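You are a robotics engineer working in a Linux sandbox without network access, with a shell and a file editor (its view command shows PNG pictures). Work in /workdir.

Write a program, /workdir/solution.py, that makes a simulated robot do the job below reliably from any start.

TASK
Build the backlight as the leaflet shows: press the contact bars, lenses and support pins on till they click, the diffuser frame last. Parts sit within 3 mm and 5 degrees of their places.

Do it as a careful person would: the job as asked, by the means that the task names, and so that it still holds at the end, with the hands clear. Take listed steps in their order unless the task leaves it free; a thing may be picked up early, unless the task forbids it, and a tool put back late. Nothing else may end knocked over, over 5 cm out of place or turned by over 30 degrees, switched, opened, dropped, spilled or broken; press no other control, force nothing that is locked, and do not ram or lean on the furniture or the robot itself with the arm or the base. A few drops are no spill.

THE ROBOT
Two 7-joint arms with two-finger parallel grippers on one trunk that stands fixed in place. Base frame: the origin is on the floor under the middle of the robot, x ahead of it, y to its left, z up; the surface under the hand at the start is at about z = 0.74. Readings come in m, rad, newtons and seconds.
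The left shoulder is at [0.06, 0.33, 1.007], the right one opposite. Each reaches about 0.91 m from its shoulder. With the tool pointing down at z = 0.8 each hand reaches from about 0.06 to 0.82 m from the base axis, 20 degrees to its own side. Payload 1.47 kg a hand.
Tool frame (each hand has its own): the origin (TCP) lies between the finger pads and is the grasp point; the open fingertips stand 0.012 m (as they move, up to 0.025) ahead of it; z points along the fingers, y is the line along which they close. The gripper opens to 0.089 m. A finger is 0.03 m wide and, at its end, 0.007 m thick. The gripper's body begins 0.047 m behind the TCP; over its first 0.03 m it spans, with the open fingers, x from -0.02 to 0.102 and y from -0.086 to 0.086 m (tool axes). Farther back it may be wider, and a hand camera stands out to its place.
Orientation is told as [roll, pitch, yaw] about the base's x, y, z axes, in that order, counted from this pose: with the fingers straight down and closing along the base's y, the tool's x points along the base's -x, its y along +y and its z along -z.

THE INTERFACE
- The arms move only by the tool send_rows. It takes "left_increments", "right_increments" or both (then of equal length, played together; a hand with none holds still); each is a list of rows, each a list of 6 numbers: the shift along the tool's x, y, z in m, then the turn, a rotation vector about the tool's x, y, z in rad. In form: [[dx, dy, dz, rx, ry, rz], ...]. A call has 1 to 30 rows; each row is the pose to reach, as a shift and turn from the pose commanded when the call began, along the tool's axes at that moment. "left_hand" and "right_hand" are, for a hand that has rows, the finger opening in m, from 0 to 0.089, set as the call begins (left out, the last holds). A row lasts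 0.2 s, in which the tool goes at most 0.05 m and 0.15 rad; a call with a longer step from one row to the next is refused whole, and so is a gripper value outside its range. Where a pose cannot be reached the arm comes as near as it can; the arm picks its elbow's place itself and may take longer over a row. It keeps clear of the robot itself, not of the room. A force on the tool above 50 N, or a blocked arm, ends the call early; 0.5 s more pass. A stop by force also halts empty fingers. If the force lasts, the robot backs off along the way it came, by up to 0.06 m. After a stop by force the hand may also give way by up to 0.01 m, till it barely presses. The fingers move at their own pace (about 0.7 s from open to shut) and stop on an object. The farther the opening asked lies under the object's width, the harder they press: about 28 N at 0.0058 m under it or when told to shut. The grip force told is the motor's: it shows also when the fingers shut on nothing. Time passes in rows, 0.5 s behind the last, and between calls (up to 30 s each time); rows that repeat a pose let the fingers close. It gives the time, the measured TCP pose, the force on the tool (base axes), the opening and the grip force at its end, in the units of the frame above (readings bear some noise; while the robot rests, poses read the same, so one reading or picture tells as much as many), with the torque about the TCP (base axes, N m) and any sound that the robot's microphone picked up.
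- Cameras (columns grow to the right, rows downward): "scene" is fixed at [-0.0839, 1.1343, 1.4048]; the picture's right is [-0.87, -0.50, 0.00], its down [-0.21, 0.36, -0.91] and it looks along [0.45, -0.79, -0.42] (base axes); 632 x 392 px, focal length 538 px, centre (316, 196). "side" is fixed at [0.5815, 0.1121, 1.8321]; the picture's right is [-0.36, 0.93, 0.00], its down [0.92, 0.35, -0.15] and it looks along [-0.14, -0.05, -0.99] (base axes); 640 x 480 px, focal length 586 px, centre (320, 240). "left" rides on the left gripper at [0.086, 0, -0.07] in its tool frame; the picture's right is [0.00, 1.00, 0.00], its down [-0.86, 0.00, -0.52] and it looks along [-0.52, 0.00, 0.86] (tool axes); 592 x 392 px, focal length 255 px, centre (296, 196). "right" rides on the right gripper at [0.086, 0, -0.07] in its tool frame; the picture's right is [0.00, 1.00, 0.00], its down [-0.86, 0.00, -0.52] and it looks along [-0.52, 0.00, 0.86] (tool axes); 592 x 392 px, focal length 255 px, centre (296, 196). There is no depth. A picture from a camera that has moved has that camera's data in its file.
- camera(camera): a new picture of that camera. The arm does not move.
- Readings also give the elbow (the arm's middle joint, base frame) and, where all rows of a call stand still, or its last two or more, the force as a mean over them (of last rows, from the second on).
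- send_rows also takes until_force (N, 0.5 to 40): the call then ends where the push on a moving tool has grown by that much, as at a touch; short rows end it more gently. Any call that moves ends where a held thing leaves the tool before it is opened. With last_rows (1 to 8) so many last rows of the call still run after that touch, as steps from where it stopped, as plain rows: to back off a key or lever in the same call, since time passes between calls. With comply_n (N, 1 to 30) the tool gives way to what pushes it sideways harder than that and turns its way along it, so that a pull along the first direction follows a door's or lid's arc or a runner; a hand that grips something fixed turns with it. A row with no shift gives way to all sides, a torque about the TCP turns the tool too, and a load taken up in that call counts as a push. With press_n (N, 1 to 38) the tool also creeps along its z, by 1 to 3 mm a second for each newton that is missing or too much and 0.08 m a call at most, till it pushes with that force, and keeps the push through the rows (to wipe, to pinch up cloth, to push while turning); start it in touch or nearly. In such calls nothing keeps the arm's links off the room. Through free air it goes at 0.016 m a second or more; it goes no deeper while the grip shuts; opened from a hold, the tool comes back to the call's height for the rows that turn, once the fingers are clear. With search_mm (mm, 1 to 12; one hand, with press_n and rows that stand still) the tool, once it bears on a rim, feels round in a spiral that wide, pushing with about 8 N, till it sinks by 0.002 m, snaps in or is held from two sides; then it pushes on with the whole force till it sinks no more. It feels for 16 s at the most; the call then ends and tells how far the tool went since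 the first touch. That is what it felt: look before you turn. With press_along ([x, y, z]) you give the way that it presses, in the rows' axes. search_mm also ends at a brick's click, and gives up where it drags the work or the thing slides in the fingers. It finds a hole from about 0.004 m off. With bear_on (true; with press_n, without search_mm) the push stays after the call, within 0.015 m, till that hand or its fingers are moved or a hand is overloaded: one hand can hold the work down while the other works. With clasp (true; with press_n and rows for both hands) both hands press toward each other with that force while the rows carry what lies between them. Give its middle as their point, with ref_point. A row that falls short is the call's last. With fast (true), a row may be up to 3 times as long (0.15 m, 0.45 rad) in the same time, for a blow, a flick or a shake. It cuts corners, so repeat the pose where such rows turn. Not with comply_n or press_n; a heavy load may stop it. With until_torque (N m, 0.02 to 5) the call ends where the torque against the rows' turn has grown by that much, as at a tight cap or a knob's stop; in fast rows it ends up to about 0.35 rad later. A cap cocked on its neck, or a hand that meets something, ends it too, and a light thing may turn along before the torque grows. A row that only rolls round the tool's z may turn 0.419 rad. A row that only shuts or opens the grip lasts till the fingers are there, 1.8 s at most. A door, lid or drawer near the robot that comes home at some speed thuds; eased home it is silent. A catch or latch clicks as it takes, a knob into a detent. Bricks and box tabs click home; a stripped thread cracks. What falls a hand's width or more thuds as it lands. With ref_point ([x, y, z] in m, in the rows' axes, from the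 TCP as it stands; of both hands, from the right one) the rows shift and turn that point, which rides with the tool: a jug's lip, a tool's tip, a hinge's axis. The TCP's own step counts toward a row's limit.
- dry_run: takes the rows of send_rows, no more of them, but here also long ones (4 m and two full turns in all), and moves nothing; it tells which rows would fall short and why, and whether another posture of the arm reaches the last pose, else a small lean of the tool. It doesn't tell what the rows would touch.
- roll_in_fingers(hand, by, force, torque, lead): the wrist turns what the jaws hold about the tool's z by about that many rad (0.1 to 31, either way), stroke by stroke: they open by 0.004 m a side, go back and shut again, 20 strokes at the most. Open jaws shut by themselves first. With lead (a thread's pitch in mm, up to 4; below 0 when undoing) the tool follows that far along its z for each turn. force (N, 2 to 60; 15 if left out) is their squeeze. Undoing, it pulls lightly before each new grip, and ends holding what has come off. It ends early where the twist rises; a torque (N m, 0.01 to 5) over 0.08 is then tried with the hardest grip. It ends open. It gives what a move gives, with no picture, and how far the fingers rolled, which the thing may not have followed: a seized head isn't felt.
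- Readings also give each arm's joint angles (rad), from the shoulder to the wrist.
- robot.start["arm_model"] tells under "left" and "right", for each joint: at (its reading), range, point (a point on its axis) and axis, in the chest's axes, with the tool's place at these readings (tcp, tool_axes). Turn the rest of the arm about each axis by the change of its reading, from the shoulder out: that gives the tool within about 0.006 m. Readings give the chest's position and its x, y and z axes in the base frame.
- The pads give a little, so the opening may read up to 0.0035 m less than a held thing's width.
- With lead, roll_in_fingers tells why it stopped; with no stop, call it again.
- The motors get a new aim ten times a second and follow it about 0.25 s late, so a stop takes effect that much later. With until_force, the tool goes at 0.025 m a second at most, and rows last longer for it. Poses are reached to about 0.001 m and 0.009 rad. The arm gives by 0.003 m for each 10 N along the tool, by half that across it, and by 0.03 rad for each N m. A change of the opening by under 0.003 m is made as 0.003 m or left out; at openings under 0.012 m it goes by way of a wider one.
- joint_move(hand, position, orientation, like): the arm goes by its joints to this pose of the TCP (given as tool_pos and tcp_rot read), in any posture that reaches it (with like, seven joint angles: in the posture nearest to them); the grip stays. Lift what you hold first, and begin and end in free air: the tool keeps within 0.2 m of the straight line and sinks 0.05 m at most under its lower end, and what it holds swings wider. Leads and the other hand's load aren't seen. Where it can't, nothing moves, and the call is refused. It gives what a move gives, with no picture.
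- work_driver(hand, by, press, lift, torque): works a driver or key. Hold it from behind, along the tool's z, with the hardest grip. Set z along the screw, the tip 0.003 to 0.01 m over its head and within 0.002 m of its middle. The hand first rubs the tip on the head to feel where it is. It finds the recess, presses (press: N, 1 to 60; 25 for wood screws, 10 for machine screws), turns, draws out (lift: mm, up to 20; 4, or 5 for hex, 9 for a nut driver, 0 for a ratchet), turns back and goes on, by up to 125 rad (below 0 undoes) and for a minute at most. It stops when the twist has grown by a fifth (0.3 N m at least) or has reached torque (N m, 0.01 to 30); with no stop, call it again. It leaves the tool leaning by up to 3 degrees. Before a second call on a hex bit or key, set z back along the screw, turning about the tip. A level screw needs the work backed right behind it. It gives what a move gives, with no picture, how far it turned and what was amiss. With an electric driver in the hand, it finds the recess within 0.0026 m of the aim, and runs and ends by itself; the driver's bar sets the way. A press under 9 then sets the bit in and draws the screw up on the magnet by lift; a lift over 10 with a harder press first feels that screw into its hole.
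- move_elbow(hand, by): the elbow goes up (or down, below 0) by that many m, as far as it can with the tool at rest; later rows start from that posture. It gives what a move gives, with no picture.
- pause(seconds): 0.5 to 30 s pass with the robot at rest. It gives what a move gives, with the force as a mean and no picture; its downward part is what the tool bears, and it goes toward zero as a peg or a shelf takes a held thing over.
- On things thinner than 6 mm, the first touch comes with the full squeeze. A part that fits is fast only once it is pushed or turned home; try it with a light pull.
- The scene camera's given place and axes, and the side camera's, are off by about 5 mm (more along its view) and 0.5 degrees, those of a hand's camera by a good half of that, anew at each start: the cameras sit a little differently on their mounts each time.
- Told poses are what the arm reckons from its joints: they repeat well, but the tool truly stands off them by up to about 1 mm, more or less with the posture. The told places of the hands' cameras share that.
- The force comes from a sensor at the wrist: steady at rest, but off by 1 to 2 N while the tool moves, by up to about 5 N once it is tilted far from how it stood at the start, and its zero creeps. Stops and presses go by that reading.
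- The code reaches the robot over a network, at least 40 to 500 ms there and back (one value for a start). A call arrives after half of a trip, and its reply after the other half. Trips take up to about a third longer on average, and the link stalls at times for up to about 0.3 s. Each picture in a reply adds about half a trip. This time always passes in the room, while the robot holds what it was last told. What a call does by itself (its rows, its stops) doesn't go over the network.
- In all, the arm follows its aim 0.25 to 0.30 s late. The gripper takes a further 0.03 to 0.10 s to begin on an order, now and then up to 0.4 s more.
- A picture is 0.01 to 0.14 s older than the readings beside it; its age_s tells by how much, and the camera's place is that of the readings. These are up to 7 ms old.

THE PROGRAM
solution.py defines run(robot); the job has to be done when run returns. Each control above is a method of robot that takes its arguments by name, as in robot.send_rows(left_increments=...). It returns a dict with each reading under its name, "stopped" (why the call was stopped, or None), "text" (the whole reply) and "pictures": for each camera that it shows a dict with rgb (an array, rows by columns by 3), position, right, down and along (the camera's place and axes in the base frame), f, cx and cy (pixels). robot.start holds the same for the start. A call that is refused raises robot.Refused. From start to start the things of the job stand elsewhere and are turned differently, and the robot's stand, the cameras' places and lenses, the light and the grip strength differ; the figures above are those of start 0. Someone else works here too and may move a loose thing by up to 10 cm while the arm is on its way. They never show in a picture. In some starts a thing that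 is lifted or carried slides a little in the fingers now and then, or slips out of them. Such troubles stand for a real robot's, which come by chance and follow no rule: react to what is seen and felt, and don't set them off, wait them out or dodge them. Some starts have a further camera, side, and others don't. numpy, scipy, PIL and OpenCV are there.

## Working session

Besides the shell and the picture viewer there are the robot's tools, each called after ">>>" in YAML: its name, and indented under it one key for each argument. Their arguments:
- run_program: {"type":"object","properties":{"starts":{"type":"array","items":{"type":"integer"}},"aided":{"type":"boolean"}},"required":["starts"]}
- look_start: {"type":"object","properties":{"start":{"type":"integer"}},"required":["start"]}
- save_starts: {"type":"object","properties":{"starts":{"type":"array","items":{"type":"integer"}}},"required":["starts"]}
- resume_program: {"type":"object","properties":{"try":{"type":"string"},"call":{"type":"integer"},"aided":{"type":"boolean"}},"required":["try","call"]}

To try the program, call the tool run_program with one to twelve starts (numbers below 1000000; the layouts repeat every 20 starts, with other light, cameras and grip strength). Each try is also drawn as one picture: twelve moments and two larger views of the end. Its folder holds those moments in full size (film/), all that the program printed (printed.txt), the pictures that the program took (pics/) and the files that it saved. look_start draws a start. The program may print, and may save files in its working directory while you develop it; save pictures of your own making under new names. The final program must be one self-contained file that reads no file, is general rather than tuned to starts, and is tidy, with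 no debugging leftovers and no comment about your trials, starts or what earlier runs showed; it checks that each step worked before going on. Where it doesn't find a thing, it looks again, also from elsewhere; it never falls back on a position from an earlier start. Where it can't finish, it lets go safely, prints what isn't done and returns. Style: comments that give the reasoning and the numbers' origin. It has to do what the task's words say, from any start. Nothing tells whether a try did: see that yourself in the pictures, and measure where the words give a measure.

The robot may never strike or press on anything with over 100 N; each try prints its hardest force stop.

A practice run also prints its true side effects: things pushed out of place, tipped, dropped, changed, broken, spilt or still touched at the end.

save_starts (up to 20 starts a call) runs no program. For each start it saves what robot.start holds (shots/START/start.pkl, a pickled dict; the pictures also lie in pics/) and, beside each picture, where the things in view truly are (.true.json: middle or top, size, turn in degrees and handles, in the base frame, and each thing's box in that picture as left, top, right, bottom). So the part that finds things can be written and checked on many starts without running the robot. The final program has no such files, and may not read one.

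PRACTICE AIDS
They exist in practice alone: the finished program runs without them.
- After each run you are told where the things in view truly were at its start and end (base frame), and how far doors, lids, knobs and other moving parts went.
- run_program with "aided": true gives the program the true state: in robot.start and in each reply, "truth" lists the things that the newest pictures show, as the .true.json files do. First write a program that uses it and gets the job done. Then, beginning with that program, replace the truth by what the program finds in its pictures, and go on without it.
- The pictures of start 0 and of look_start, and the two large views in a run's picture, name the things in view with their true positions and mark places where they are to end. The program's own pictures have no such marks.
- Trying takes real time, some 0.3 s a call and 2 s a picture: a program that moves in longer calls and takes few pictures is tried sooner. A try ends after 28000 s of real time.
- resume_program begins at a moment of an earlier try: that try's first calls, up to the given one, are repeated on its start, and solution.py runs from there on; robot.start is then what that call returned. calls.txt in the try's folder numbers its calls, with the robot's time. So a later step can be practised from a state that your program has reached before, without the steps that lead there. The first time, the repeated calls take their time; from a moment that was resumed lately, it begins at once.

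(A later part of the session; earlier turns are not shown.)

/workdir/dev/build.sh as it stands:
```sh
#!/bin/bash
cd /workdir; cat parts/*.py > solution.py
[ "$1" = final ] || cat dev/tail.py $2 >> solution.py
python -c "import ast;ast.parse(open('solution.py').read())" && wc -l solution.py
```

```bash
cd /workdir; cat parts/50_arm.py
```

```text
# ---------------------------------------------------------------- the arms

FINGERS_DOWN = np.diag([-1.0, 1.0, -1.0])
WIDE_OPEN = 0.088
# The hand camera in the tool frame, as the robot's description gives it.
CAMERA = pose((0.086, 0, -0.07), turn([0, -0.543, 0]) @ turn([0, 0, np.pi / 2]))


class Setback(Exception):
    """A step didn't work; the job looks again and goes on from what it then finds."""


def attitude(yaw, lean=0.0):
    """Tool axes: fingers down, turned by yaw, leaning about the line along which they close
    (a lean above 0 raises the camera's side)."""
    return turn(yaw * UP) @ turn([0, lean, 0]) @ FINGERS_DOWN


class Linkage:
    """The joints of one arm, from the model that the robot gives."""

    def __init__(self, model, chest):
        self.chest, self.told = chest, np.array(model["at"])
        self.points, self.axes = np.array(model["point"]), unit(model["axis"])
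        self.tool = pose(model["tcp"], np.transpose(model["tool_axes"]))
        self.low, self.high = np.transpose(model["range"])

    def place(self, angles):
        """The tool's pose and each joint's point and axis, in the base frame."""
        frame, points, axes = self.chest, [], []
        for point, axis, change in zip(self.points, self.axes, angles - self.told):
            points.append(carry(frame, point))
            axes.append(frame[:3, :3] @ axis)
            spin = turn(change * axis)
            frame = frame @ pose(point - spin @ point, spin)
        return frame @ self.tool, np.array(points), np.array(axes)

    def solve(self, angles, goal, free=np.ones(7)):
        """The angles at which the tool is at the goal, by the least motion of the free joints;
        None if it doesn't get there."""
        for _ in range(30):
            tool, points, axes = self.place(angles)
            miss = twist_between(tool, goal)
            if np.linalg.norm(miss) < 0.001:
                return angles
            slopes = np.hstack([np.cross(axes, tool[:3, 3] - points), axes]).T * free
            step = slopes.T @ np.linalg.solve(slopes @ slopes.T + 2e-5 * np.eye(6), miss)
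            angles = angles + step * min(1, 0.4 / np.abs(step).max())
        return None

    def allows(self, angles, obstacles=None):
        """Whether the joints are 0.1 rad off their stops, and the links (65 mm in radius) off
        the obstacles."""
        if angles is None or np.any(angles < self.low + 0.1) or np.any(angles > self.high - 0.1):
            return False
        return obstacles is None or obstacles.gaps(self.place(angles)[1][2:]).min() > 0.065

    def trace(self, angles, rows, obstacles):
        """The angles after the rows, which the robot follows by the least motion too. None if
        that isn't allowed, or if the joints whirl, as they do where two axes line up."""
        for row in rows:
            before, angles = angles, self.solve(angles, row)
            if not self.allows(angles, obstacles) or np.abs(angles - before).max() > 0.45:
                return None
        return angles


class Arm:
    """One arm with its gripper and camera. `readings` is shared and always the newest."""

    def __init__(self, robot, readings, name):
        self.robot, self.readings, self.name = robot, readings, name
        self.side = 1 if name == "left" else -1
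        chest = pose(readings["chest position"], np.transpose(readings["chest axes"]))
        self.linkage = Linkage(readings["arm_model"][name], chest)
        self.shoulder = carry(chest, self.linkage.points[0])
        self.rest = pose((0.33, self.side * 0.44, 0.98), attitude(self.side * np.pi / 2))
        self.aim = self.tool  # rows count from the commanded pose, which no reading tells
        picture = readings["pictures"][name]
        axes = turn(rotation_vector(np.column_stack([picture["right"], picture["down"], picture["along"]])))
        self.mount = inverse(self.tool) @ pose(picture["position"], axes)  # the camera in the tool frame
        self.held = None  # the thing in the fingers, in the tool frame
        self.width = 0  # the opening with which they first held it
        self.origin = None  # the tool's pose when they did
        self.clicked = False  # whether a click has been heard since it was last set to False

    @property
    def tool(self):
        axes = Rotation.from_euler("xyz", self.readings[self.name + "_tcp_rot"]).as_matrix()
        return pose(self.readings[self.name + "_tool_pos"], axes @ FINGERS_DOWN)

    @property
    def angles(self):
        return np.array(self.readings[self.name + "_joint angles"])

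    @property
    def opening(self):
        return self.readings[self.name + "_grip_width"]

    @property
    def force(self):
        return np.array(self.readings[self.name + "_force"])

    @property
    def load(self):
        """The held thing in the base frame."""
        return Thing(self.held.shape, self.tool @ self.held.frame)

    def note(self, reply):
        self.readings.update(reply)
        self.clicked |= re.search(r"heard:.*(snap|click)", reply["text"]) is not None
        return reply

    def look(self):
        picture = self.note(self.robot.camera(camera=self.name))["pictures"][self.name]
        return View(picture, self.tool, self.mount, self.opening)

    # What the arm can reach

    def wrist(self, frame):
        """The wrist, 0.247 m behind the TCP in the arm's model, as seen from the shoulder."""
        return frame[:3, 3] - 0.247 * frame[:3, 2] - self.shoulder

    def stretch(self, frame):
        """Distance from the shoulder to the sixth joint, which is offset from the tool's axis by
        0.076 m. It is 0.649 m with the arm straight, and about 0.16 m with it folded."""
        wrist = self.wrist(frame)
        along = wrist @ frame[:3, 2]
        return np.hypot(along, np.linalg.norm(wrist - along * frame[:3, 2]) - 0.076)

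    def wind(self, frame):
        """About how far the last joint is from its lower stop, 0 to 2 pi."""
        level = turn(swing(frame[:3, 2], -UP)) @ frame[:3, :3]
        return self.side * (heading(-level[:, 0]) - heading(self.wrist(frame))) % (2 * np.pi)

    def strain(self, frame):
        """Cost of a pose that is near the arm's limits; infinite beyond them."""
        stretch, wind = self.stretch(frame), self.wind(frame)
        # An arm that points more than about 65 degrees to the other side meets the trunk.
        across = -self.side * heading(self.wrist(frame))
        if not (0.18 < stretch < 0.641 and 0.3 < wind < 2 * np.pi - 0.3 and across < 1.1):
            return np.inf
        return (max(0, stretch - 0.615) * 120 + max(0, 0.24 - stretch) * 40 + max(0, abs(wind - np.pi) - 2.3) * 4
                + max(0, across - 0.9) * 15)

    def postures(self, goal, obstacles=None):
        """Angles for a pose whose fingers point roughly down: first with the elbow straight up
        (the third joint at 0), then with it a little to either side."""
        for roll in (0, -0.5, 0.5, -1, 1):
            guess = [-self.side * heading(self.wrist(goal)) - roll, -0.2, roll, 1.9, 0, 1.3, self.wind(goal) - np.pi]
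            angles = self.linkage.solve(np.array(guess), goal, free=np.arange(7) != 2)
            if self.linkage.allows(angles, obstacles):
                yield angles

    def pulled_in(self, frame, stretch=0.63):
        """The pose, drawn toward the shoulder if it is too far out."""
        inward = -unit(self.wrist(frame) * [1, 1, 0])
        for _ in range(3):
            frame = shifted(frame, max(0, self.stretch(frame) - stretch) * inward)
        return frame

    def raised(self, frame, height):
        """The pose, lifted to that height if it is lower. The arm's reach is less up there."""
        return self.pulled_in(shifted(frame, max(0, height - frame[2, 3]) * UP), max(0.635, self.stretch(frame)))

    def between(self, start, end, step=0.04):
        """Rows from one pose to another. The yaw goes the way round that keeps the last joint
        off its stops, which may be the longer way."""
        def stance(frame):
            yaw = heading(self.wrist(frame)) + self.side * self.wind(frame)
            return np.r_[frame[:3, 3], yaw, rotation_vector(attitude(yaw).T @ frame[:3, :3])]

        a, b = stance(start), stance(end)
        if np.linalg.norm(twist_between(start, end)[3:]) < 0.3:
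            b[3] = a[3] + (b[3] - a[3] + np.pi) % (2 * np.pi) - np.pi
        # A row may turn 0.15 rad.
        count = int(max(np.linalg.norm((b - a)[:3]) / step, np.linalg.norm((b - a)[3:]) / 0.13)) + 1
        return [pose(s[:3], attitude(s[3]) @ turn(s[4:])) for s in np.linspace(a, b, count + 1)[1:]]

    def route(self, start, end, obstacles, opening, held):
        """Rows that carry a part up, across and down, as low as leaves 2 cm of room, so that it
        can't fall far. The arm lags by a row and a half, so the corners and the end are
        repeated. None if there is no such way."""
        hand = hand_boxes(opening)
        for rise in (0, 0.015, 0.03, 0.05, 0.08, 0.12):
            first, last = (self.raised(frame, max(start[2, 3], end[2, 3]) + rise) for frame in (start, end))
            if all(obstacles.room(frame, hand, 0.02) >= 0.02
                   and obstacles.room(frame @ held.frame, held.shape.boxes, 0.02) >= 0.02
                   for frame in [first] + self.between(first, last, step=0.025)):
                up = self.between(start, first) + [first] if distance(start, first) > 2 * MM else []
                down = [last] + self.between(last, end, step=0.03) if distance(last, end) > 2 * MM else []
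                return up + self.between(first, last) + down + [end]
        return None

    def flight(self, goal, posture, obstacles, ground):
        """A way for the empty hand to a pose and posture: rows up, a move by the joints (its
        end and the angles there), rows down. Such a move may sink by 5 cm, and the board's
        walls are 4 cm high, so it is made 11 cm or more over the ground. None if there is none."""
        for height in (0.11, 0.16, 0.22):
            first, last = (self.raised(frame, ground + height) for frame in (self.aim, goal))
            up = self.between(self.aim, first) if distance(self.aim, first) > MM else []
            start = self.linkage.trace(self.angles, up, None) if up else self.angles
            end = self.linkage.trace(posture, self.between(goal, last), obstacles)
            if start is not None and end is not None and all(
                    obstacles.room(tool, hand_boxes(WIDE_OPEN), 0.02) >= 0.02 and obstacles.gaps(points[2:]).min() > 0.05
                    for tool, points, _ in map(self.linkage.place, np.linspace(start, end, 16)[1:])):
                return up, (last, end), self.between(last, goal, step=0.03) + [goal]
        return None

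    def rows(self, poses):
        return [twist_between(np.eye(4), inverse(self.aim) @ frame).tolist() for frame in poses]

    def reaches(self, poses):
        """Whether the robot's dry run, which also knows its body and other arm, reaches the poses."""
        picked = np.unique(np.linspace(0, len(poses) - 1, 30).round().astype(int))
        reply = self.robot.dry_run(**{self.name + "_increments": self.rows([poses[k] for k in picked])})
        return "fall short" not in reply["text"]

    # Moving

    def send(self, poses, opening=None, **options):
        """One call of send_rows."""
        options[self.name + "_increments"] = self.rows(poses)
        if opening is not None:
            options[self.name + "_hand"] = float(np.clip(opening, 0, WIDE_OPEN))
        reply = self.note(self.robot.send_rows(**options))
        miss = twist_between(poses[-1], self.tool)
        arrived = np.linalg.norm(miss[:3]) < 4 * MM and np.linalg.norm(miss[3:]) < 0.035
        self.aim = poses[-1] if arrived and not reply["stopped"] else self.tool
        return reply

    def follow(self, poses, opening=None):
        """Moves through free air."""
        # 20 rows turn less than half a turn, beyond which a rotation vector is ambiguous.
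        for part in np.array_split(np.array(poses), -(-len(poses) // 20)):
            # The arm lags, so the last pose is given twice.
            reply = self.send([*part, part[-1]], opening)
            if reply["stopped"]:
                raise Setback(f"the {self.name} arm was {reply['stopped']}")
            if distance(self.tool, part[-1]) > 0.01 or angle_between(self.tool[:3, 0], part[-1][:3, 0]) > 0.1:
                raise Setback(f"the {self.name} arm fell short")

    def move(self, goal, opening=None, step=0.03):
        self.follow(self.between(self.aim, goal, step), opening)

    def rise(self, height):
        self.move(self.pulled_in(shifted(self.aim, height * UP), 0.644), step=0.02)

    def grip(self, opening):
        """The fingers need 0.7 s for their whole way, and may begin 0.4 s late."""
        return self.send([self.aim] * 4, opening)

    def align(self, goal, point=(0, 0, 0), tolerance=0.45 * MM):
        """Brings a point of the tool frame to where it is at the goal pose. The arm ends up to
        1 mm and half a degree off its aim, but its readings tell by how much."""
        self.move(goal)
        for _ in range(4):
            miss = twist_between(self.tool @ pose(point), goal @ pose(point))
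            if np.linalg.norm(miss[:2]) < tolerance and np.linalg.norm(miss[3:]) < 0.006:
                return
            miss[3:] *= np.abs(miss[3:]) > 0.004
            # The arm moves in steps of about 1 mm, so a full correction would overshoot.
            self.send([twisted(self.aim @ pose(point), 0.65 * miss) @ inverse(pose(point))])

    def lower(self, way, beyond, force=3.0):
        """Goes down till something is felt, and tells whether it was. The touch is expected
        after `way`, and felt for that far `beyond`. The force reading may jump as the arm sets
        off, so an early stop counts only if it comes again at a slow pace."""
        expected = self.aim[2, 3] - way
        while self.sink(self.aim[2, 3] - expected, beyond, force):
            if self.aim[2, 3] < expected + 5 * MM or self.sink(0, 3 * MM, force):
                return True
        return False

    def sink(self, way, beyond, force):
        """From 4 mm before the end of `way` on it goes at 5 mm a second, since a stop takes
        0.25 s and the arm is stiff (3 N a mm)."""
        start, quick = self.aim, max(way - 4 * MM, 0)
        drops = np.linspace(0, quick, int(quick / (4 * MM)) + 2)[1:] if quick else []
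        drops = np.r_[drops, np.linspace(quick, way + beyond, int((way + beyond - quick) / MM) + 2)[1:]]
        for part in np.array_split(drops, -(-len(drops) // 30)):
            if self.send([shifted(start, -drop * UP) for drop in part], until_force=force)["stopped"]:
                # The commanded pose now lies on the rows' line, as far down as the tool got.
                self.aim = shifted(start, (self.tool[2, 3] - start[2, 3]) * UP)
                return True
        return False

    def press(self, force, search=None):
        """Presses straight down, feeling round for the seat if asked to. Tells whether it
        clicked, and leaves no push behind that would drag the board at the next move."""
        options = {"press_n": force, "press_along": (-UP @ self.aim[:3, :3]).tolist()}
        options.update({"search_mm": search} if search else {"comply_n": 2})
        reply = self.send([self.aim] * 10, **options)
        if not reply["stopped"]:
            self.aim = self.tool
            self.send([self.aim] * 6, press_n=1, press_along=options["press_along"], comply_n=2)
        self.aim = self.tool
        return self.clicked

    def swing_to(self, goal, posture):
        """Goes through free air by the joints. Rows would let the elbow drift outward."""
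        angles = Rotation.from_matrix(goal[:3, :3] @ FINGERS_DOWN).as_euler("xyz")
        try:
            reply = self.note(self.robot.joint_move(hand=self.name, position=goal[:3, 3].tolist(),
                                                    orientation=angles.tolist(), like=posture.tolist()))
        except self.robot.Refused:
            return False
        self.aim = goal if distance(goal, self.tool) < 4 * MM and not reply["stopped"] else self.tool
        if reply["stopped"]:
            raise Setback(f"the {self.name} arm was stopped: {reply['stopped']}")
        return True
```

```bash
cd /workdir; cat parts/60_plans.py
```

```text
# ---------------------------------------------------------------- planning

# Height over a grip from which the hand looks once more and comes straight down.
HOVER = 0.04
# A part that leans less than this is taken as standing upright.
UPRIGHT = np.radians(12)
# Let go at up to this tilt, a part drops onto its underside: its centre of mass is well inside
# the rim, which it passes at 54 degrees for a pin and 65 for a lens.
RIGHTS_ITSELF = {PIN: np.radians(35), LENS: np.radians(55)}


def cheapest(options, *stages):
    """Best-first search. Options are pairs of a cost and a plan; each stage turns a plan into
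    such pairs of an added cost and a fuller plan. Yields the finished plans, cheapest first."""
    order, heap = itertools.count(), []

    def push(base, depth, pairs):
        for cost, plan in pairs:
            if cost < np.inf:
                heapq.heappush(heap, (base + cost, next(order), depth, plan))

    push(0, 0, options)
    while heap:
        cost, _, depth, plan = heapq.heappop(heap)
        if depth == len(stages):
            yield plan
        else:
            push(cost, depth + 1, stages[depth](plan))


def extended(plan, **more):
    return SimpleNamespace(**{**vars(plan), **more})


def crowding(obstacles, tool, opening):
    """Cost of how near the hand comes to things. The fingertips are meant to be 1 mm over the
    floor, so they are tested 3 mm higher, where only what stands beside them is nearer than 4."""
    hand = hand_boxes(opening)
    fingers = obstacles.room(shifted(tool, 3 * MM * UP), hand[:4], 4 * MM) / MM
    body = obstacles.room(tool, hand[4:], 12 * MM) / MM if fingers > 1 else 0
    return (4 - fingers) ** 2 + 0.3 * (12 - body) if body > 2.5 else np.inf


def in_view(tool, opening, points, obstacles):
    """Which points a hand camera would show with the tool at this pose."""
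    camera = tool @ CAMERA
    local = carry(inverse(camera), points)
    # The picture reaches 1.16 and 0.77 to the sides of the camera's axis; its rim doesn't count.
    shown = (np.abs(local[:, :2]) < local[:, 2:] * [1.05, 0.68]).all(1)
    for cover in (Boxes([(tool, hand_boxes(opening, grow=3)[:8])]), obstacles):
        if shown.any():
            shown[shown] = ~cover.hide(camera[:3, 3], points[shown])
    return shown


class Planner:
    """Chooses where to look from, how to grip a part and where to let it go."""

    def __init__(self, scene, arms):
        self.scene, self.arms = scene, arms

    def obstacles(self, but=None):
        return Boxes(self.scene.solids(but) + [(self.scene.pan.frame, ROOM)])

    def effort(self, arm, tool):
        """Cost of getting there: a second or so for each unit."""
        change = 2 * (distance(arm.aim, arm.rest) < 0.01)
        return arm.strain(tool) + change + 2 * distance(arm.aim, tool) + 0.3 * abs(arm.wind(tool) - arm.wind(arm.aim))

    def yaws(self, count):
        return heading(self.scene.pan.frame[:3, 0]) + np.arange(count) * 2 * np.pi / count

    # Where to look from

    def vantages(self, arms, target, reach, earlier=(), but=None):
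        """Poses that show `target` from about `reach` away, if possible along a line 40 degrees
        off those of the earlier views."""
        obstacles = self.obstacles(but)
        probes = target + np.vstack([spokes(6) * 0.011 + 4 * MM * UP])

        def options():
            for arm, yaw, lean, far in itertools.product(arms, self.yaws(16), (0, 0.28, 0.55), (1, 1.25, 1.6)):
                camera = pose(axes=attitude(yaw, lean)) @ CAMERA
                tool = pose(target - far * reach * camera[:3, 2] - camera[:3, 3], attitude(yaw, lean))
                tool = arm.pulled_in(tool, 0.615)
                line = target - carry(tool, CAMERA[:3, 3])
                alike = sum(max(0, 0.7 - angle_between(line, target - view.eye)) for view in earlier)
                flat = max(0, angle_between(line, -UP) - 0.6)
                cost = self.effort(arm, tool) + 6 * (np.linalg.norm(line) / reach - 1) + 2 * lean + 12 * (alike + flat)
                yield cost, SimpleNamespace(arm=arm, tool=tool)

        def clear(plan):
            if obstacles.room(plan.tool, hand_boxes(WIDE_OPEN), 0.02) >= 0.02:
                shown = in_view(plan.tool, WIDE_OPEN, probes, obstacles).mean()
                yield (10 * (1 - shown) if shown >= 0.5 else np.inf), plan

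        return cheapest(options(), clear)

    def lookouts(self, spots, worth, earlier):
        """Poses that show the most worth of the given spots from near enough."""
        obstacles = self.obstacles()
        cover = Boxes(self.scene.fixed())
        places = grid(np.arange(-260, 221, 60), np.arange(-450, 481, 70), [0])

        def options():
            for x, y, _ in places:
                eye = self.scene.at(x, y, 235)
                near = np.linalg.norm(spots - eye, axis=1) < SIGHT
                if worth[near].sum() < 1 or any(np.linalg.norm(eye - other) < 0.03 for other in earlier):
                    continue
                for arm, yaw in itertools.product(self.arms, self.yaws(8)):
                    tool = pose(eye - attitude(yaw) @ CAMERA[:3, 3], attitude(yaw))
                    # The gain is first taken to be all that is near, and corrected when it matters.
                    yield (self.effort(arm, tool) - 8 * np.log(worth[near].sum()),
                           SimpleNamespace(arm=arm, tool=tool, near=near))

        def gain(plan):
            if obstacles.room(plan.tool, hand_boxes(WIDE_OPEN), 0.02) >= 0.02:
                shown = worth[plan.near][in_view(plan.tool, WIDE_OPEN, spots[plan.near], cover)].sum()
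                yield (8 * np.log(worth[plan.near].sum() / shown) if shown >= 1 else np.inf), plan

        return cheapest(options(), gain)

    # How to grip

    def holds(self, part):
        """Ways to have a part between the pads: cost, heading of the closing line, width, and
        the line along which the pads bear on it."""
        shape = part.shape
        line = carry(part.frame, np.outer(np.linspace(*shape.wall, 15), UP))
        if shape is FRAME:
            return [(0, heading(part.frame[:3, 0]), shape.width, line + s * 0.0702 * part.frame[:3, 0]) for s in SIDES]
        if not shape.round:
            return [(0, heading(part.frame[:3, 0]), shape.width, line)]
        if abs(part.axis[2]) > np.cos(UPRIGHT):
            return [(0, yaw, shape.width, line) for yaw in self.yaws(24)[:12]]
        ways = [(0, heading(part.axis) + np.pi / 2, shape.width, line)]
        if shape is PIN and abs(part.axis[2]) < 0.1:
            # End to end, for a pin that lies along a wall.
            length = shape.corners[:, 2].max()
            line = carry(part.frame, length / 2 * UP) + np.outer(np.linspace(-2, 2, 15) * MM, UP)
            ways.append((6, heading(part.axis), length, line))
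        return ways

    def grips(self, part):
        """Grips with the part up to 13.5 mm off the middle of the pads, to get by a wall or to
        tip it over the fingers' edge, and with a lean, which reaches farther."""
        shape = part.shape
        offsets = (0, 4, -4, 7.5, -7.5, 11, -11, 13.5, -13.5) if shape.round else (0,)
        for cost, across, width, line in self.holds(part):
            middle, tip, length = line.mean(0), fingertip(width), np.linalg.norm(line[-1] - line[0])
            low = max(part.bottom + shape.tips, self.scene.floor(middle[None])[0] + MM)
            for side, offset, lean in itertools.product(SIDES, offsets, (0, 6, -6, 12, -12, 20, -20)):
                axes = attitude(across + side * np.pi / 2, np.radians(lean))
                # The lower corner of the fingertips comes to the height `low`.
                depth = tip + (middle[2] - low - axes[2, 0] * offset * MM - abs(axes[2, 0]) * 15 * MM) / axes[2, 2]
                tool = pose(middle - axes @ [offset * MM, 0, depth], axes)
                # The pads end 1.7 mm before the fingertips; their sides' last 2.5 mm don't count.
                x, _, z = carry(inverse(tool), line).T
                bearing = np.mean((np.abs(x) < 12.5 * MM) & (z < tip - 1.7 * MM)) * length / MM
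                if bearing < (0 if shape is STRIP else 1.2):
                    continue
                style = cost + abs(lean) / 5 + 0.12 * abs(offset) + 3 * max(0, 2.5 - bearing)
                for arm in self.arms:
                    yield (style + arm.strain(tool) + arm.strain(shifted(tool, HOVER * UP)) / 10
                           + (distance(arm.aim, arm.rest) < 0.01),
                           SimpleNamespace(arm=arm, part=part, grip=tool, width=width, low=low, lean=np.radians(lean),
                                           hold=inverse(tool) @ part.frame, style=(arm.name, cost, offset, lean)))

    # Where to let go

    def free_spots(self, obstacles):
        """Three places on the board with room round them, near the rails if possible: both
        arms reach there."""
        spots = grid([-160, -125], np.arange(-300, 301, 30), [0])
        room = obstacles.gaps(np.array([self.scene.at(x, y, 8) for x, y, _ in spots]))
        crowded = [sum(np.linalg.norm((thing.middle - self.scene.at(x, y))[:2]) < 0.05 for thing in self.scene.loose)
                   for x, y, _ in spots]
        near_rail = np.abs(np.abs(spots[:, 1]) - RAIL_Y) < 35
        order = np.argsort(np.abs(spots[:, 1]) + 1000 * (np.array(crowded) + near_rail + (room < 7 * MM)))
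        return [self.scene.at(*spots[k]) for k in order[:4]]

    @staticmethod
    def over(plan, axes, spot):
        """The pose with these axes at which the held part touches the floor at `spot`."""
        part = Thing(plan.part.shape, pose(axes=axes) @ plan.hold)
        return pose(spot - np.r_[part.middle[:2], part.bottom], axes)

    def seatings(self, plan, seat):
        for yaw in self.yaws(24 if seat.shape.round else 2) - self.yaws(1):
            target = self.scene.placed(seat).frame @ pose(axes=turn(yaw * UP))
            yield 0, target @ inverse(plan.hold)

    def standings(self, plan, spots):
        """The hand leans till the part is so near upright that it drops onto its underside.
        It can lean 60 degrees with the camera up, and 30 with it down."""
        for lean in np.radians([-30, -15, 0, 15, 30, 45, 60]):
            tilt = angle_between(attitude(0, lean) @ plan.hold[:3, 2], UP)
            if tilt < RIGHTS_ITSELF[plan.part.shape]:
                for spot, yaw in itertools.product(spots, self.yaws(12)):
                    yield 4 * tilt + abs(lean), self.over(plan, attitude(yaw, lean), spot)

    def proppings(self, plan):
        """A lens on its back can't be turned far enough in one grip. It is turned by 65 degrees
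        and leant against a rail, dome first, its middle 6 mm from it; a push then tips it over."""
        for rail, side, x in itertools.product(SIDES, SIDES, (-155, -130)):
            axes = attitude(self.yaws(1)[0] + side * np.pi / 2, np.radians(65))
            yield (rail == side), self.over(plan, axes, self.scene.at(x, rail * RAIL_Y + side * (3 + 6)))

    def relays(self, plan, spots):
        """The part is put down as it lies, where either arm can take it in any way. One that
        lies on its side is turned so that the next grip finds the wrist well off its stops."""
        for spot, yaw in itertools.product(spots, self.yaws(12)):
            tool = self.over(plan, attitude(yaw, plan.lean), spot)
            axis, cost = tool[:3, :3] @ plan.hold[:3, 2], 0
            if abs(axis[2]) < np.cos(UPRIGHT):
                cost = abs(plan.arm.wind(pose(tool[:3, 3], attitude(heading(-axis)))) - 2.5)
            yield cost, tool

    def releases(self, seat, obstacles):
        """The stages of the search that give a grip its release."""
        spots = self.free_spots(obstacles)

        def purposes(plan):
            part = plan.part
            if part.tilt < UPRIGHT:
                yield 0, extended(plan, purpose="seat", poses=self.seatings(plan, seat))
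            elif part.shape.round:
                yield 0, extended(plan, purpose="stand", poses=self.standings(plan, spots))
                if part.shape is LENS and part.tilt > np.pi - UPRIGHT:
                    yield 0, extended(plan, purpose="prop", poses=self.proppings(plan))
            if part.shape not in (STRIP, FRAME):
                yield 14, extended(plan, purpose="relay", poses=self.relays(plan, spots))

        def poses(plan):
            for cost, tool in plan.poses:
                cost += plan.arm.strain(tool) + 0.1 * abs(plan.arm.wind(tool) - plan.arm.wind(plan.grip))
                yield cost, extended(plan, release=tool)

        def room(plan):
            cost = crowding(obstacles, plan.release, plan.width + 6 * MM)
            if plan.purpose == "relay" and cost < np.inf:
                lifted = shifted(plan.release @ plan.hold, 6 * MM * UP)
                cost += 0 if obstacles.room(lifted, plan.part.shape.boxes, 5 * MM) >= 5 * MM else np.inf
            yield cost, plan

        return purposes, poses, room

    def transfers(self, part, seat):
        """Plans that take the part to its seat, or a step nearer to it; the best first."""
        obstacles, tried = self.obstacles(but=part), {}

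        def room(plan):
            hidden = not in_view(shifted(plan.grip, HOVER * UP), WIDE_OPEN, part.middle[None] + 5 * MM * UP, obstacles)[0]
            for slack, cost in ((9 * MM, 0), (5 * MM, 3)):
                cost += crowding(obstacles, plan.grip, plan.width + slack) + 2 * (hidden and part.shape.round)
                yield cost, extended(plan, opening=plan.width + slack)

        def fresh(plan):
            # Grips that differ only in yaw have the same releases, so a few of them will do.
            tried[plan.style] = tried.get(plan.style, 0) + 1
            yield (0 if tried[plan.style] <= 4 else np.inf), plan

        return cheapest(self.grips(part), room, fresh, *self.releases(seat, obstacles))
```

```bash
cd /workdir; cat parts/70_job.py
```

```text
# ---------------------------------------------------------------- the job

# Height over its seat at which a held part is measured; the posts are 13 mm high.
SEAT_HOVER = 0.02
# Height over its seat at which a part that is off its place rests on a post, LED, stud or rim.
PERCH = {STRIP: 9.5 * MM, BAR: 7.5 * MM, LENS: 2.5 * MM, PIN: 5.5 * MM, FRAME: 7 * MM}
# A strip or the frame finds its posts or rim from about 1.3 mm off. If it doesn't, it is tried
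# this far (mm, in the pan's frame) from where the picture puts it.
NUDGES = [(0, 0), (0, 0)] + [(step * x, step * y) for step in (1.6, 3.2) for x, y in
                             ((0, 1), (0, -1), (1, 0), (-1, 0), (1, 1), (-1, -1), (1, -1), (-1, 1))][:12]


class Job:
    def __init__(self, robot):
        readings = dict(robot.start)
        self.arms = [Arm(robot, readings, name) for name in ("right", "left")]
        self.scene = Scene()
        self.planner = Planner(self.scene, self.arms)
        self.lookouts = deque(maxlen=15)  # where the camera last stood in the search

    # Getting about

    def fly(self, arm, goal, opening, postures=None):
        """Takes the empty hand to a pose, while the other one waits out of the way. False if
        it can't get there."""
        obstacles = self.planner.obstacles()
        for posture in postures or arm.postures(goal, obstacles):
            way = arm.flight(goal, posture, obstacles, self.scene.pan.frame[2, 3])
            if way is None:
                continue
            up, across, down = way
            for other in self.arms:
                if other is not arm and goal is not arm.rest:
                    self.park(other)
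            if up:
                arm.follow(up)
            if arm.swing_to(*across):
                arm.follow(down, opening)
                return True
        return False

    def park(self, arm):
        if distance(arm.aim, arm.rest) > 0.01:
            self.fly(arm, arm.rest, WIDE_OPEN)

    def bring(self, arm, goal):
        """Takes the held part to a pose."""
        rows = arm.route(arm.aim, goal, self.planner.obstacles(), arm.width, arm.held)
        if rows is None:
            raise Setback("there is no free way")
        arm.follow(rows)

    def visit(self, plans, opening=WIDE_OPEN):
        """Goes to the first of the planned viewpoints that its arm reaches; gives that arm."""
        for plan in itertools.islice(plans, 25):
            if self.fly(plan.arm, plan.tool, opening):
                return plan.arm
        return None

    # Looking

    def get_ready(self):
        """Finds the pan and the leaflet and calibrates both hand cameras."""
        scene = self.scene
        for arm in self.arms[::-1]:
            arm.swing_to(arm.rest, next(arm.postures(arm.rest)))
        first, overview = self.survey()
        scene.find_leaflet([overview])
        views = self.calibrate(first)
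        overview.camera = overview.tool @ first.mount
        scene.find_leaflet(views + [overview])
        for arm in self.arms:
            if arm is not first:
                views += self.calibrate(arm)
        scene.begin_search()
        for view in views:
            scene.take_in(view)

    def survey(self):
        """Looks for the pan from 0.38 m over the table, where a picture takes in the whole bench."""
        for y, arm in itertools.product((0.1, 0.25), self.arms):
            goal = pose((0.34, arm.side * y, 1.06), attitude(arm.side * 0.4))
            if arm.swing_to(goal, next(arm.postures(goal))):
                arm.follow([goal, goal])
                view = arm.look()
                centre_on_fingers([view])
                if self.scene.find_pan(view):
                    return arm, view
                arm.swing_to(arm.rest, next(arm.postures(arm.rest)))
        raise GiveUp("the pan isn't to be seen")

    def calibrate(self, arm):
        """Views from all round tell the camera's error from the pan's place."""
        scene, views = self.scene, []
        while len(views) < 4 and self.visit(self.planner.vantages([arm], scene.at(-60, 0, 25), 0.22, views)):
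            views.append(arm.look())
        centre_on_fingers(views)
        settle(scene.pan, views, 0.01, freedom(3, 3, 3, yaw=1), heights=np.arange(-10, 11, 2) * MM)
        for view in views:
            scene.find_long(view, STRIP)
        targets = [scene.pan] + [thing for thing in scene.loose if thing.shape is STRIP]
        fit([(thing, freedom(3, 3, 3, yaw=1)) for thing in targets], views, [scene.pan.solid],
            mount_freedom=freedom(2, 2, 2, 0.4, 0.4, 0.4), reaches=(5, 4, 3, 2, 2))
        if len(views) < 2 or support(scene.pan, views) < FOUND:
            raise GiveUp(f"the {arm.name} camera can't be calibrated")
        arm.mount = inverse(views[0].tool) @ views[0].camera
        return views

    def look_over(self, around=None):
        """Looks at the most promising part of the bench that hasn't been seen yet."""
        spots, worth = self.scene.unseen(around)
        arm = self.visit(self.planner.lookouts(spots, worth, self.lookouts))
        if arm:
            view = arm.look()
            self.lookouts.append(view.eye)
            self.scene.take_in(view)
        return arm is not None

    def inspect(self, thing):
        """Looks closely at a thing that was sighted, a small one from two sides. Gives what is
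        really there, or None."""
        scene, views = self.scene, []
        reach = 0.15 if thing.shape.round else 0.28 if thing.shape is FRAME else 0.19
        target = thing.middle + (0 if thing.shape.round else 8 * MM) * UP
        for _ in range(2 if thing.shape.round else 1):
            arm = self.visit(self.planner.vantages(self.arms, target, reach, views, but=thing))
            if arm:
                views.append(arm.look())
        scene.forget(thing)
        found = scene.confirm(thing, views) if views else None
        for view in views:
            scene.take_in(view)
        if found is None and thing.score > FOUND + 0.1:
            scene.doubt(thing.middle)
        return found

    def find(self, shape):
        """A loose part of this shape, freshly inspected."""
        scene = self.scene
        # Strips come in front of the pan, lenses and pins to its right, the rest to its left.
        usual = scene.at(-140, 0) if shape is STRIP else scene.at(0, -250) if shape.round else scene.at(-60, 280)
        for _ in range(3):
            hunches = 0
            for _ in range(50):
                sighted = scene.candidates(shape)
                if not sighted:
                    if self.look_over(usual):
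                        continue
                    sighted, hunches = scene.leads(shape), hunches + 1
                    if not sighted or hunches > 10:
                        break
                part = self.inspect(sighted[0])
                if part and part.shape is shape:
                    return part
            scene.begin_search()
            scene.pan_in_doubt = True
        return None

    # Handling

    def choose(self, part, seat):
        """The best plan for a part whose whole way the joints can go. The hand is then over it."""
        obstacles, refusals = self.planner.obstacles(but=part), Counter()
        plans = (plan for plan in self.planner.transfers(part, seat) if refusals[plan.arm] < 8)
        for plan in itertools.islice(plans, 600):
            arm, above = plan.arm, shifted(plan.grip, HOVER * UP)
            postures = list(arm.postures(above, obstacles))
            onward = postures and arm.route(above, shifted(plan.release, SEAT_HOVER * UP), obstacles, plan.width,
                                            Thing(part.shape, plan.hold))
            if not onward:
                continue
            rows = [plan.grip, above] + onward + [plan.release]
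            postures = [angles for angles in postures if arm.linkage.trace(angles, rows, obstacles) is not None]
            if postures:
                if self.fly(arm, above, plan.opening, postures) and arm.reaches([plan.grip] * 3 + rows + [plan.release]):
                    return plan
                refusals[arm] += 1
        return None

    def pick(self, plan):
        arm, part, scene = plan.arm, plan.part, self.scene
        # It may have been moved while the arm was on its way.
        if not scene.refit(part, arm.look()):
            scene.forget(part)
            scene.doubt(part.middle)
            raise Setback(f"the {part.shape.name} is no longer where it was")
        grip = part.frame @ inverse(plan.hold)
        grip[2, 3] = plan.grip[2, 3]
        arm.align(shifted(grip, 0.025 * UP))
        # Heights from the arm's joints are off by up to 1.5 mm, so the floor is felt for.
        tips = carry(grip, np.vstack([corners_of(finger) for finger in hand_boxes(plan.opening)[:2]]))
        floor = part.bottom + DIFFUSER_TOP * MM if part.shape is FRAME else scene.floor(tips).max()
        spare = plan.low - floor
        feel = spare < 2.6 * MM
        touched = arm.lower(0.025 + spare * feel, 3 * MM * feel)
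        error = arm.tool[2, 3] - (grip[2, 3] - spare) if touched else 0
        if touched and (error > 2.8 * MM or not feel):
            arm.rise(HOVER)
            part.seen = False
            raise Setback(f"the fingers met something {error / MM:.0f} mm over the floor")
        if touched:
            arm.move(shifted(arm.aim, spare * UP))
        elif feel:
            arm.move(shifted(arm.aim, (3 * MM + spare) * UP))
        arm.grip(0)
        scene.forget(part)
        if not plan.width - 3.5 * MM < arm.opening < plan.width + 1.5 * MM:
            closed = arm.opening
            arm.grip(plan.opening)
            arm.rise(HOVER)
            scene.remember(Thing(part.shape, part.frame))
            raise Setback(f"the fingers closed to {closed / MM:.1f} mm on the {part.shape.name}")
        # Closing has centred the part between the pads and squared it to them.
        moved = inverse(arm.tool) @ shifted(grip, error * UP) @ plan.hold
        arm.held = Thing(part.shape, shifted(plan.hold, (moved[:3, 3] - plan.hold[:3, 3]) * [1, 0, 1]))
        arm.width, arm.origin = arm.opening, arm.aim
        arm.rise(HOVER)

    def check_hold(self, arm):
        if arm.opening < arm.width - 3 * MM:
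            raise Setback(f"the {arm.held.shape.name} has slipped out")

    def let_go(self, arm):
        """Opens and backs out along the fingers."""
        part = arm.load
        arm.grip(arm.width + 7 * MM)
        arm.held = None
        arm.move(shifted(arm.aim, 0.012 * UP - 0.022 * arm.aim[:3, 2]), step=0.012)
        return part

    def set_down(self, plan):
        """Puts the held part on the board: to stand it up, turn it over or take it anew."""
        arm, scene = plan.arm, self.scene
        self.bring(arm, shifted(plan.release, SEAT_HOVER * UP))
        self.check_hold(arm)
        arm.align(shifted(plan.release @ plan.hold @ inverse(arm.held.frame), 0.012 * UP), arm.held.middle)
        arm.lower(0.012, 5 * MM, force=2)
        part = self.let_go(arm)
        if plan.purpose == "prop":
            self.tip_over(arm, part)
        scene.remember(Thing(part.shape, part.frame if plan.purpose == "relay" else pose(
            np.r_[part.middle[:2], part.bottom])))
        scene.loose[-1].fresh = True

    def tip_over(self, arm, lens):
        """The shut fingers pass over the rail and push the top of the leaning lens, 17 mm high,
        on over its rim."""
        toward = unit(lens.axis * [1, 1, 0])
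        axes = attitude(heading(-toward))
        start = np.r_[lens.middle[:2], lens.bottom + 13.5 * MM + fingertip(0)] + 0.032 * toward
        if not self.fly(arm, pose(start + 0.03 * UP, axes), 0):
            return
        arm.move(pose(start, axes), step=0.012)
        arm.move(pose(start - 0.029 * toward + 2 * MM * UP, axes), step=0.012)
        arm.rise(HOVER)

    def aim_at(self, arm, seat):
        """The tool pose that seats the held part, from one picture of both it and the pan. The
        frame hides the pan, which is why that was measured before the frame was picked up."""
        view, part = arm.look(), arm.load
        if part.shape is not FRAME and not self.scene.track_pan(view, [part.solid]):
            raise Setback("the pan isn't where it was")
        if self.scene.fit_held(part, view) > 0.35:
            arm.held.frame = inverse(arm.tool) @ part.frame
        part, target = arm.load, self.scene.placed(seat)
        level = turn(swing(part.axis, target.axis))
        if not part.shape.round:
            spin = heading(target.frame[:3, 1]) - heading(level @ part.frame[:3, 1])
            level = turn(((spin + np.pi / 2) % np.pi - np.pi / 2) * UP) @ level
        return pose(target.frame[:3, 3], level @ part.frame[:3, :3]) @ inverse(arm.held.frame)

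    def touch_seat(self, arm, seat, nudge=(0, 0)):
        """Lowers the held part onto its seat till it is felt; gives how high it then is over it."""
        self.check_hold(arm)
        goal = shifted(self.aim_at(arm, seat), self.scene.at(*nudge) - self.scene.at(0, 0))
        perch = PERCH[seat.shape]
        arm.align(shifted(goal, (perch + 6 * MM) * UP), arm.held.frame[:3, 3])
        arm.lower(6 * MM, perch + 4 * MM)
        self.check_hold(arm)
        height = arm.tool[2, 3] - goal[2, 3]
        if height > perch + 4 * MM:
            self.scene.pan_in_doubt = True
            raise Setback(f"something lies on the {seat.shape.name}'s seat")
        return height

    def lay_on(self, arm, seat):
        """Puts a strip on its posts, or the frame over the pan's rim."""
        for nudge in NUDGES:
            height = self.touch_seat(arm, seat, nudge)
            if height < 3.5 * MM:
                return
            arm.move(shifted(arm.aim, (SEAT_HOVER - height) * UP), step=0.01)
        raise Setback(f"the {seat.shape.name} doesn't go on")

    def press_on(self, arm, seat):
        """Presses a bar, lens or pin till it clicks. They take about 20 N; at 28 N they begin
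        to slide in the fingers."""
        arm.clicked = False
        for _ in range(3):
            free, height = arm.force, self.touch_seat(arm, seat)
            perched = height > PERCH[seat.shape] - 1.5 * MM and seat.shape is not LENS
            if (not perched and arm.press(21)) or arm.press(12, search=4) or arm.press(28):
                return
            # No click was heard: a light pull tells whether it holds all the same.
            arm.move(shifted(arm.aim, 6 * MM * UP), step=MM)
            if free[2] - arm.force[2] > 2.5:
                arm.move(shifted(arm.aim, -4 * MM * UP), step=MM)
                return
            arm.rise(SEAT_HOVER - 6 * MM)
        raise Setback(f"the {seat.shape.name} doesn't go home")

    def take_bearings(self, frame, seat):
        """Measures the pan from where the hand will hold the frame, so that the errors of arm
        and camera are the same for both."""
        for plan in itertools.islice(self.planner.transfers(frame, seat), 4):
            if self.fly(plan.arm, plan.arm.raised(plan.release, plan.release[2, 3] + 0.06), WIDE_OPEN):
                if self.scene.track_pan(plan.arm.look()):
                    return

    def press_frame(self, seat):
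        """The frame clicks only under a push that all its catches share, so the shut fingers
        press on the middle of the diffuser. Tells whether it clicked."""
        scene, spot = self.scene, self.scene.placed(seat).frame[:3, 3] + (DIFFUSER_TOP * MM + fingertip(0)) * UP
        plans = [SimpleNamespace(arm=arm, tool=pose(spot + 0.025 * UP, attitude(yaw)))
                 for arm, yaw in itertools.product(self.arms, self.planner.yaws(12))]
        arm = self.visit(cheapest((self.planner.effort(plan.arm, plan.tool), plan) for plan in plans), opening=0)
        if arm is None:
            return False
        arm.clicked = False
        arm.lower(0.017, 0.012)
        clicked = arm.press(25) or arm.press(34)
        arm.rise(HOVER)
        return clicked

    def fill(self, seat):
        """One round of work on a seat. Tells whether the seat is filled now."""
        scene = self.scene
        part = self.find(seat.shape)
        if part is None:
            raise GiveUp(f"no {seat.shape.name} is to be found")
        if part.shape is FRAME:
            self.take_bearings(part, seat)
        plan = self.choose(part, seat)
        if plan is None:
            part.trouble += 1
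            # What seems to be in the way may have been sighted wrongly.
            for other in list(scene.loose):
                near = Boxes([other.solid]).gaps(np.array([part.middle, scene.placed(seat).middle])).min() < 0.07
                if near and not other.seen:
                    self.inspect(other)
            raise Setback(f"no grip fits the {part.shape.name} where it lies")
        self.pick(plan)
        if plan.purpose != "seat":
            self.set_down(plan)
            return False
        arm = plan.arm
        self.bring(arm, shifted(plan.release, SEAT_HOVER * UP))
        if seat.shape in (STRIP, FRAME):
            self.lay_on(arm, seat)
        else:
            self.press_on(arm, seat)
            scene.seated.append(seat)
        self.let_go(arm)
        arm.rise(0.03)
        self.check_seat(arm, seat)
        return True

    def check_seat(self, arm, seat):
        view = arm.look()
        if seat.shape is not FRAME:
            self.scene.track_pan(view, [self.scene.placed(seat).solid])
        print("shows", self.scene.shows_seated(seat, view))
        if seat not in self.scene.seated:
            self.scene.seated.append(seat)
        if seat.shape is FRAME and not self.press_frame(seat):
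            raise GiveUp("the frame doesn't click")

    def put_back(self, arm):
        """Sets the held part down where it came from, or failing that, right where it is."""
        try:
            arm.rise(0.02)
            self.bring(arm, shifted(arm.origin, SEAT_HOVER * UP))
        except Setback as setback:
            print(f"Setback: {setback}.")
        arm.lower(0.012, arm.load.bottom - self.scene.floor(arm.load.middle[None])[0], force=2)
        self.scene.remember(self.let_go(arm))

    def retrieve(self, shape, place):
        """Looks for a part that has fallen near this place: it mustn't stay in the pan unnoticed."""
        scene, known = self.scene, list(self.scene.loose)
        scene.doubt(place)
        scene.pan_in_doubt = True
        self.look_over(place)
        for _ in range(12):
            near = [thing for thing in scene.candidates(shape) + scene.leads(shape)
                    if thing not in known and np.linalg.norm((thing.middle - place)[:2]) < 0.17]
            part = self.inspect(near[0]) if near else None
            if part and part.shape is shape:
                part.fresh, scene.pan_in_doubt = True, False
                return
            if not near:
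                self.look_over(place)

    def recover(self):
        """After a setback: a part that is still held is put back, and one that is lost is
        looked for."""
        for arm in self.arms:
            if arm.held and arm.opening < arm.width - 3 * MM:
                part, arm.held = arm.load, None
                arm.rise(0.03)
                self.retrieve(part.shape, part.middle)
            elif arm.held:
                self.put_back(arm)

    def build(self):
        self.get_ready()
        for seat in SEATS:
            for _ in range(10):
                try:
                    self.recover()
                    self.fill(seat)
                except Setback as setback:
                    print(f"Setback: {setback}.")
                if seat in self.scene.seated:
                    break
            else:
                raise GiveUp(f"the {seat.shape.name} can't be fitted")


class GiveUp(Exception):
    """The job can't be finished."""


def run(robot):
    job = Job(robot)
    try:
        job.build()
        print("The backlight is built.")
    except (GiveUp, Setback) as reason:
        print(f"Not done: {reason}.")
    for arm in job.arms:
        job.park(arm)
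```

```bash
cd /workdir; dev/build.sh dev; ls runs | tail -8; df -h . | tail -1
```

```text
2120 solution.py
017_start66
018_start61
019_start60
019_start62
019_start64
019_start69
019_start72
019_start86
/dev/vda        252G  2.8G   79G   4% /
```

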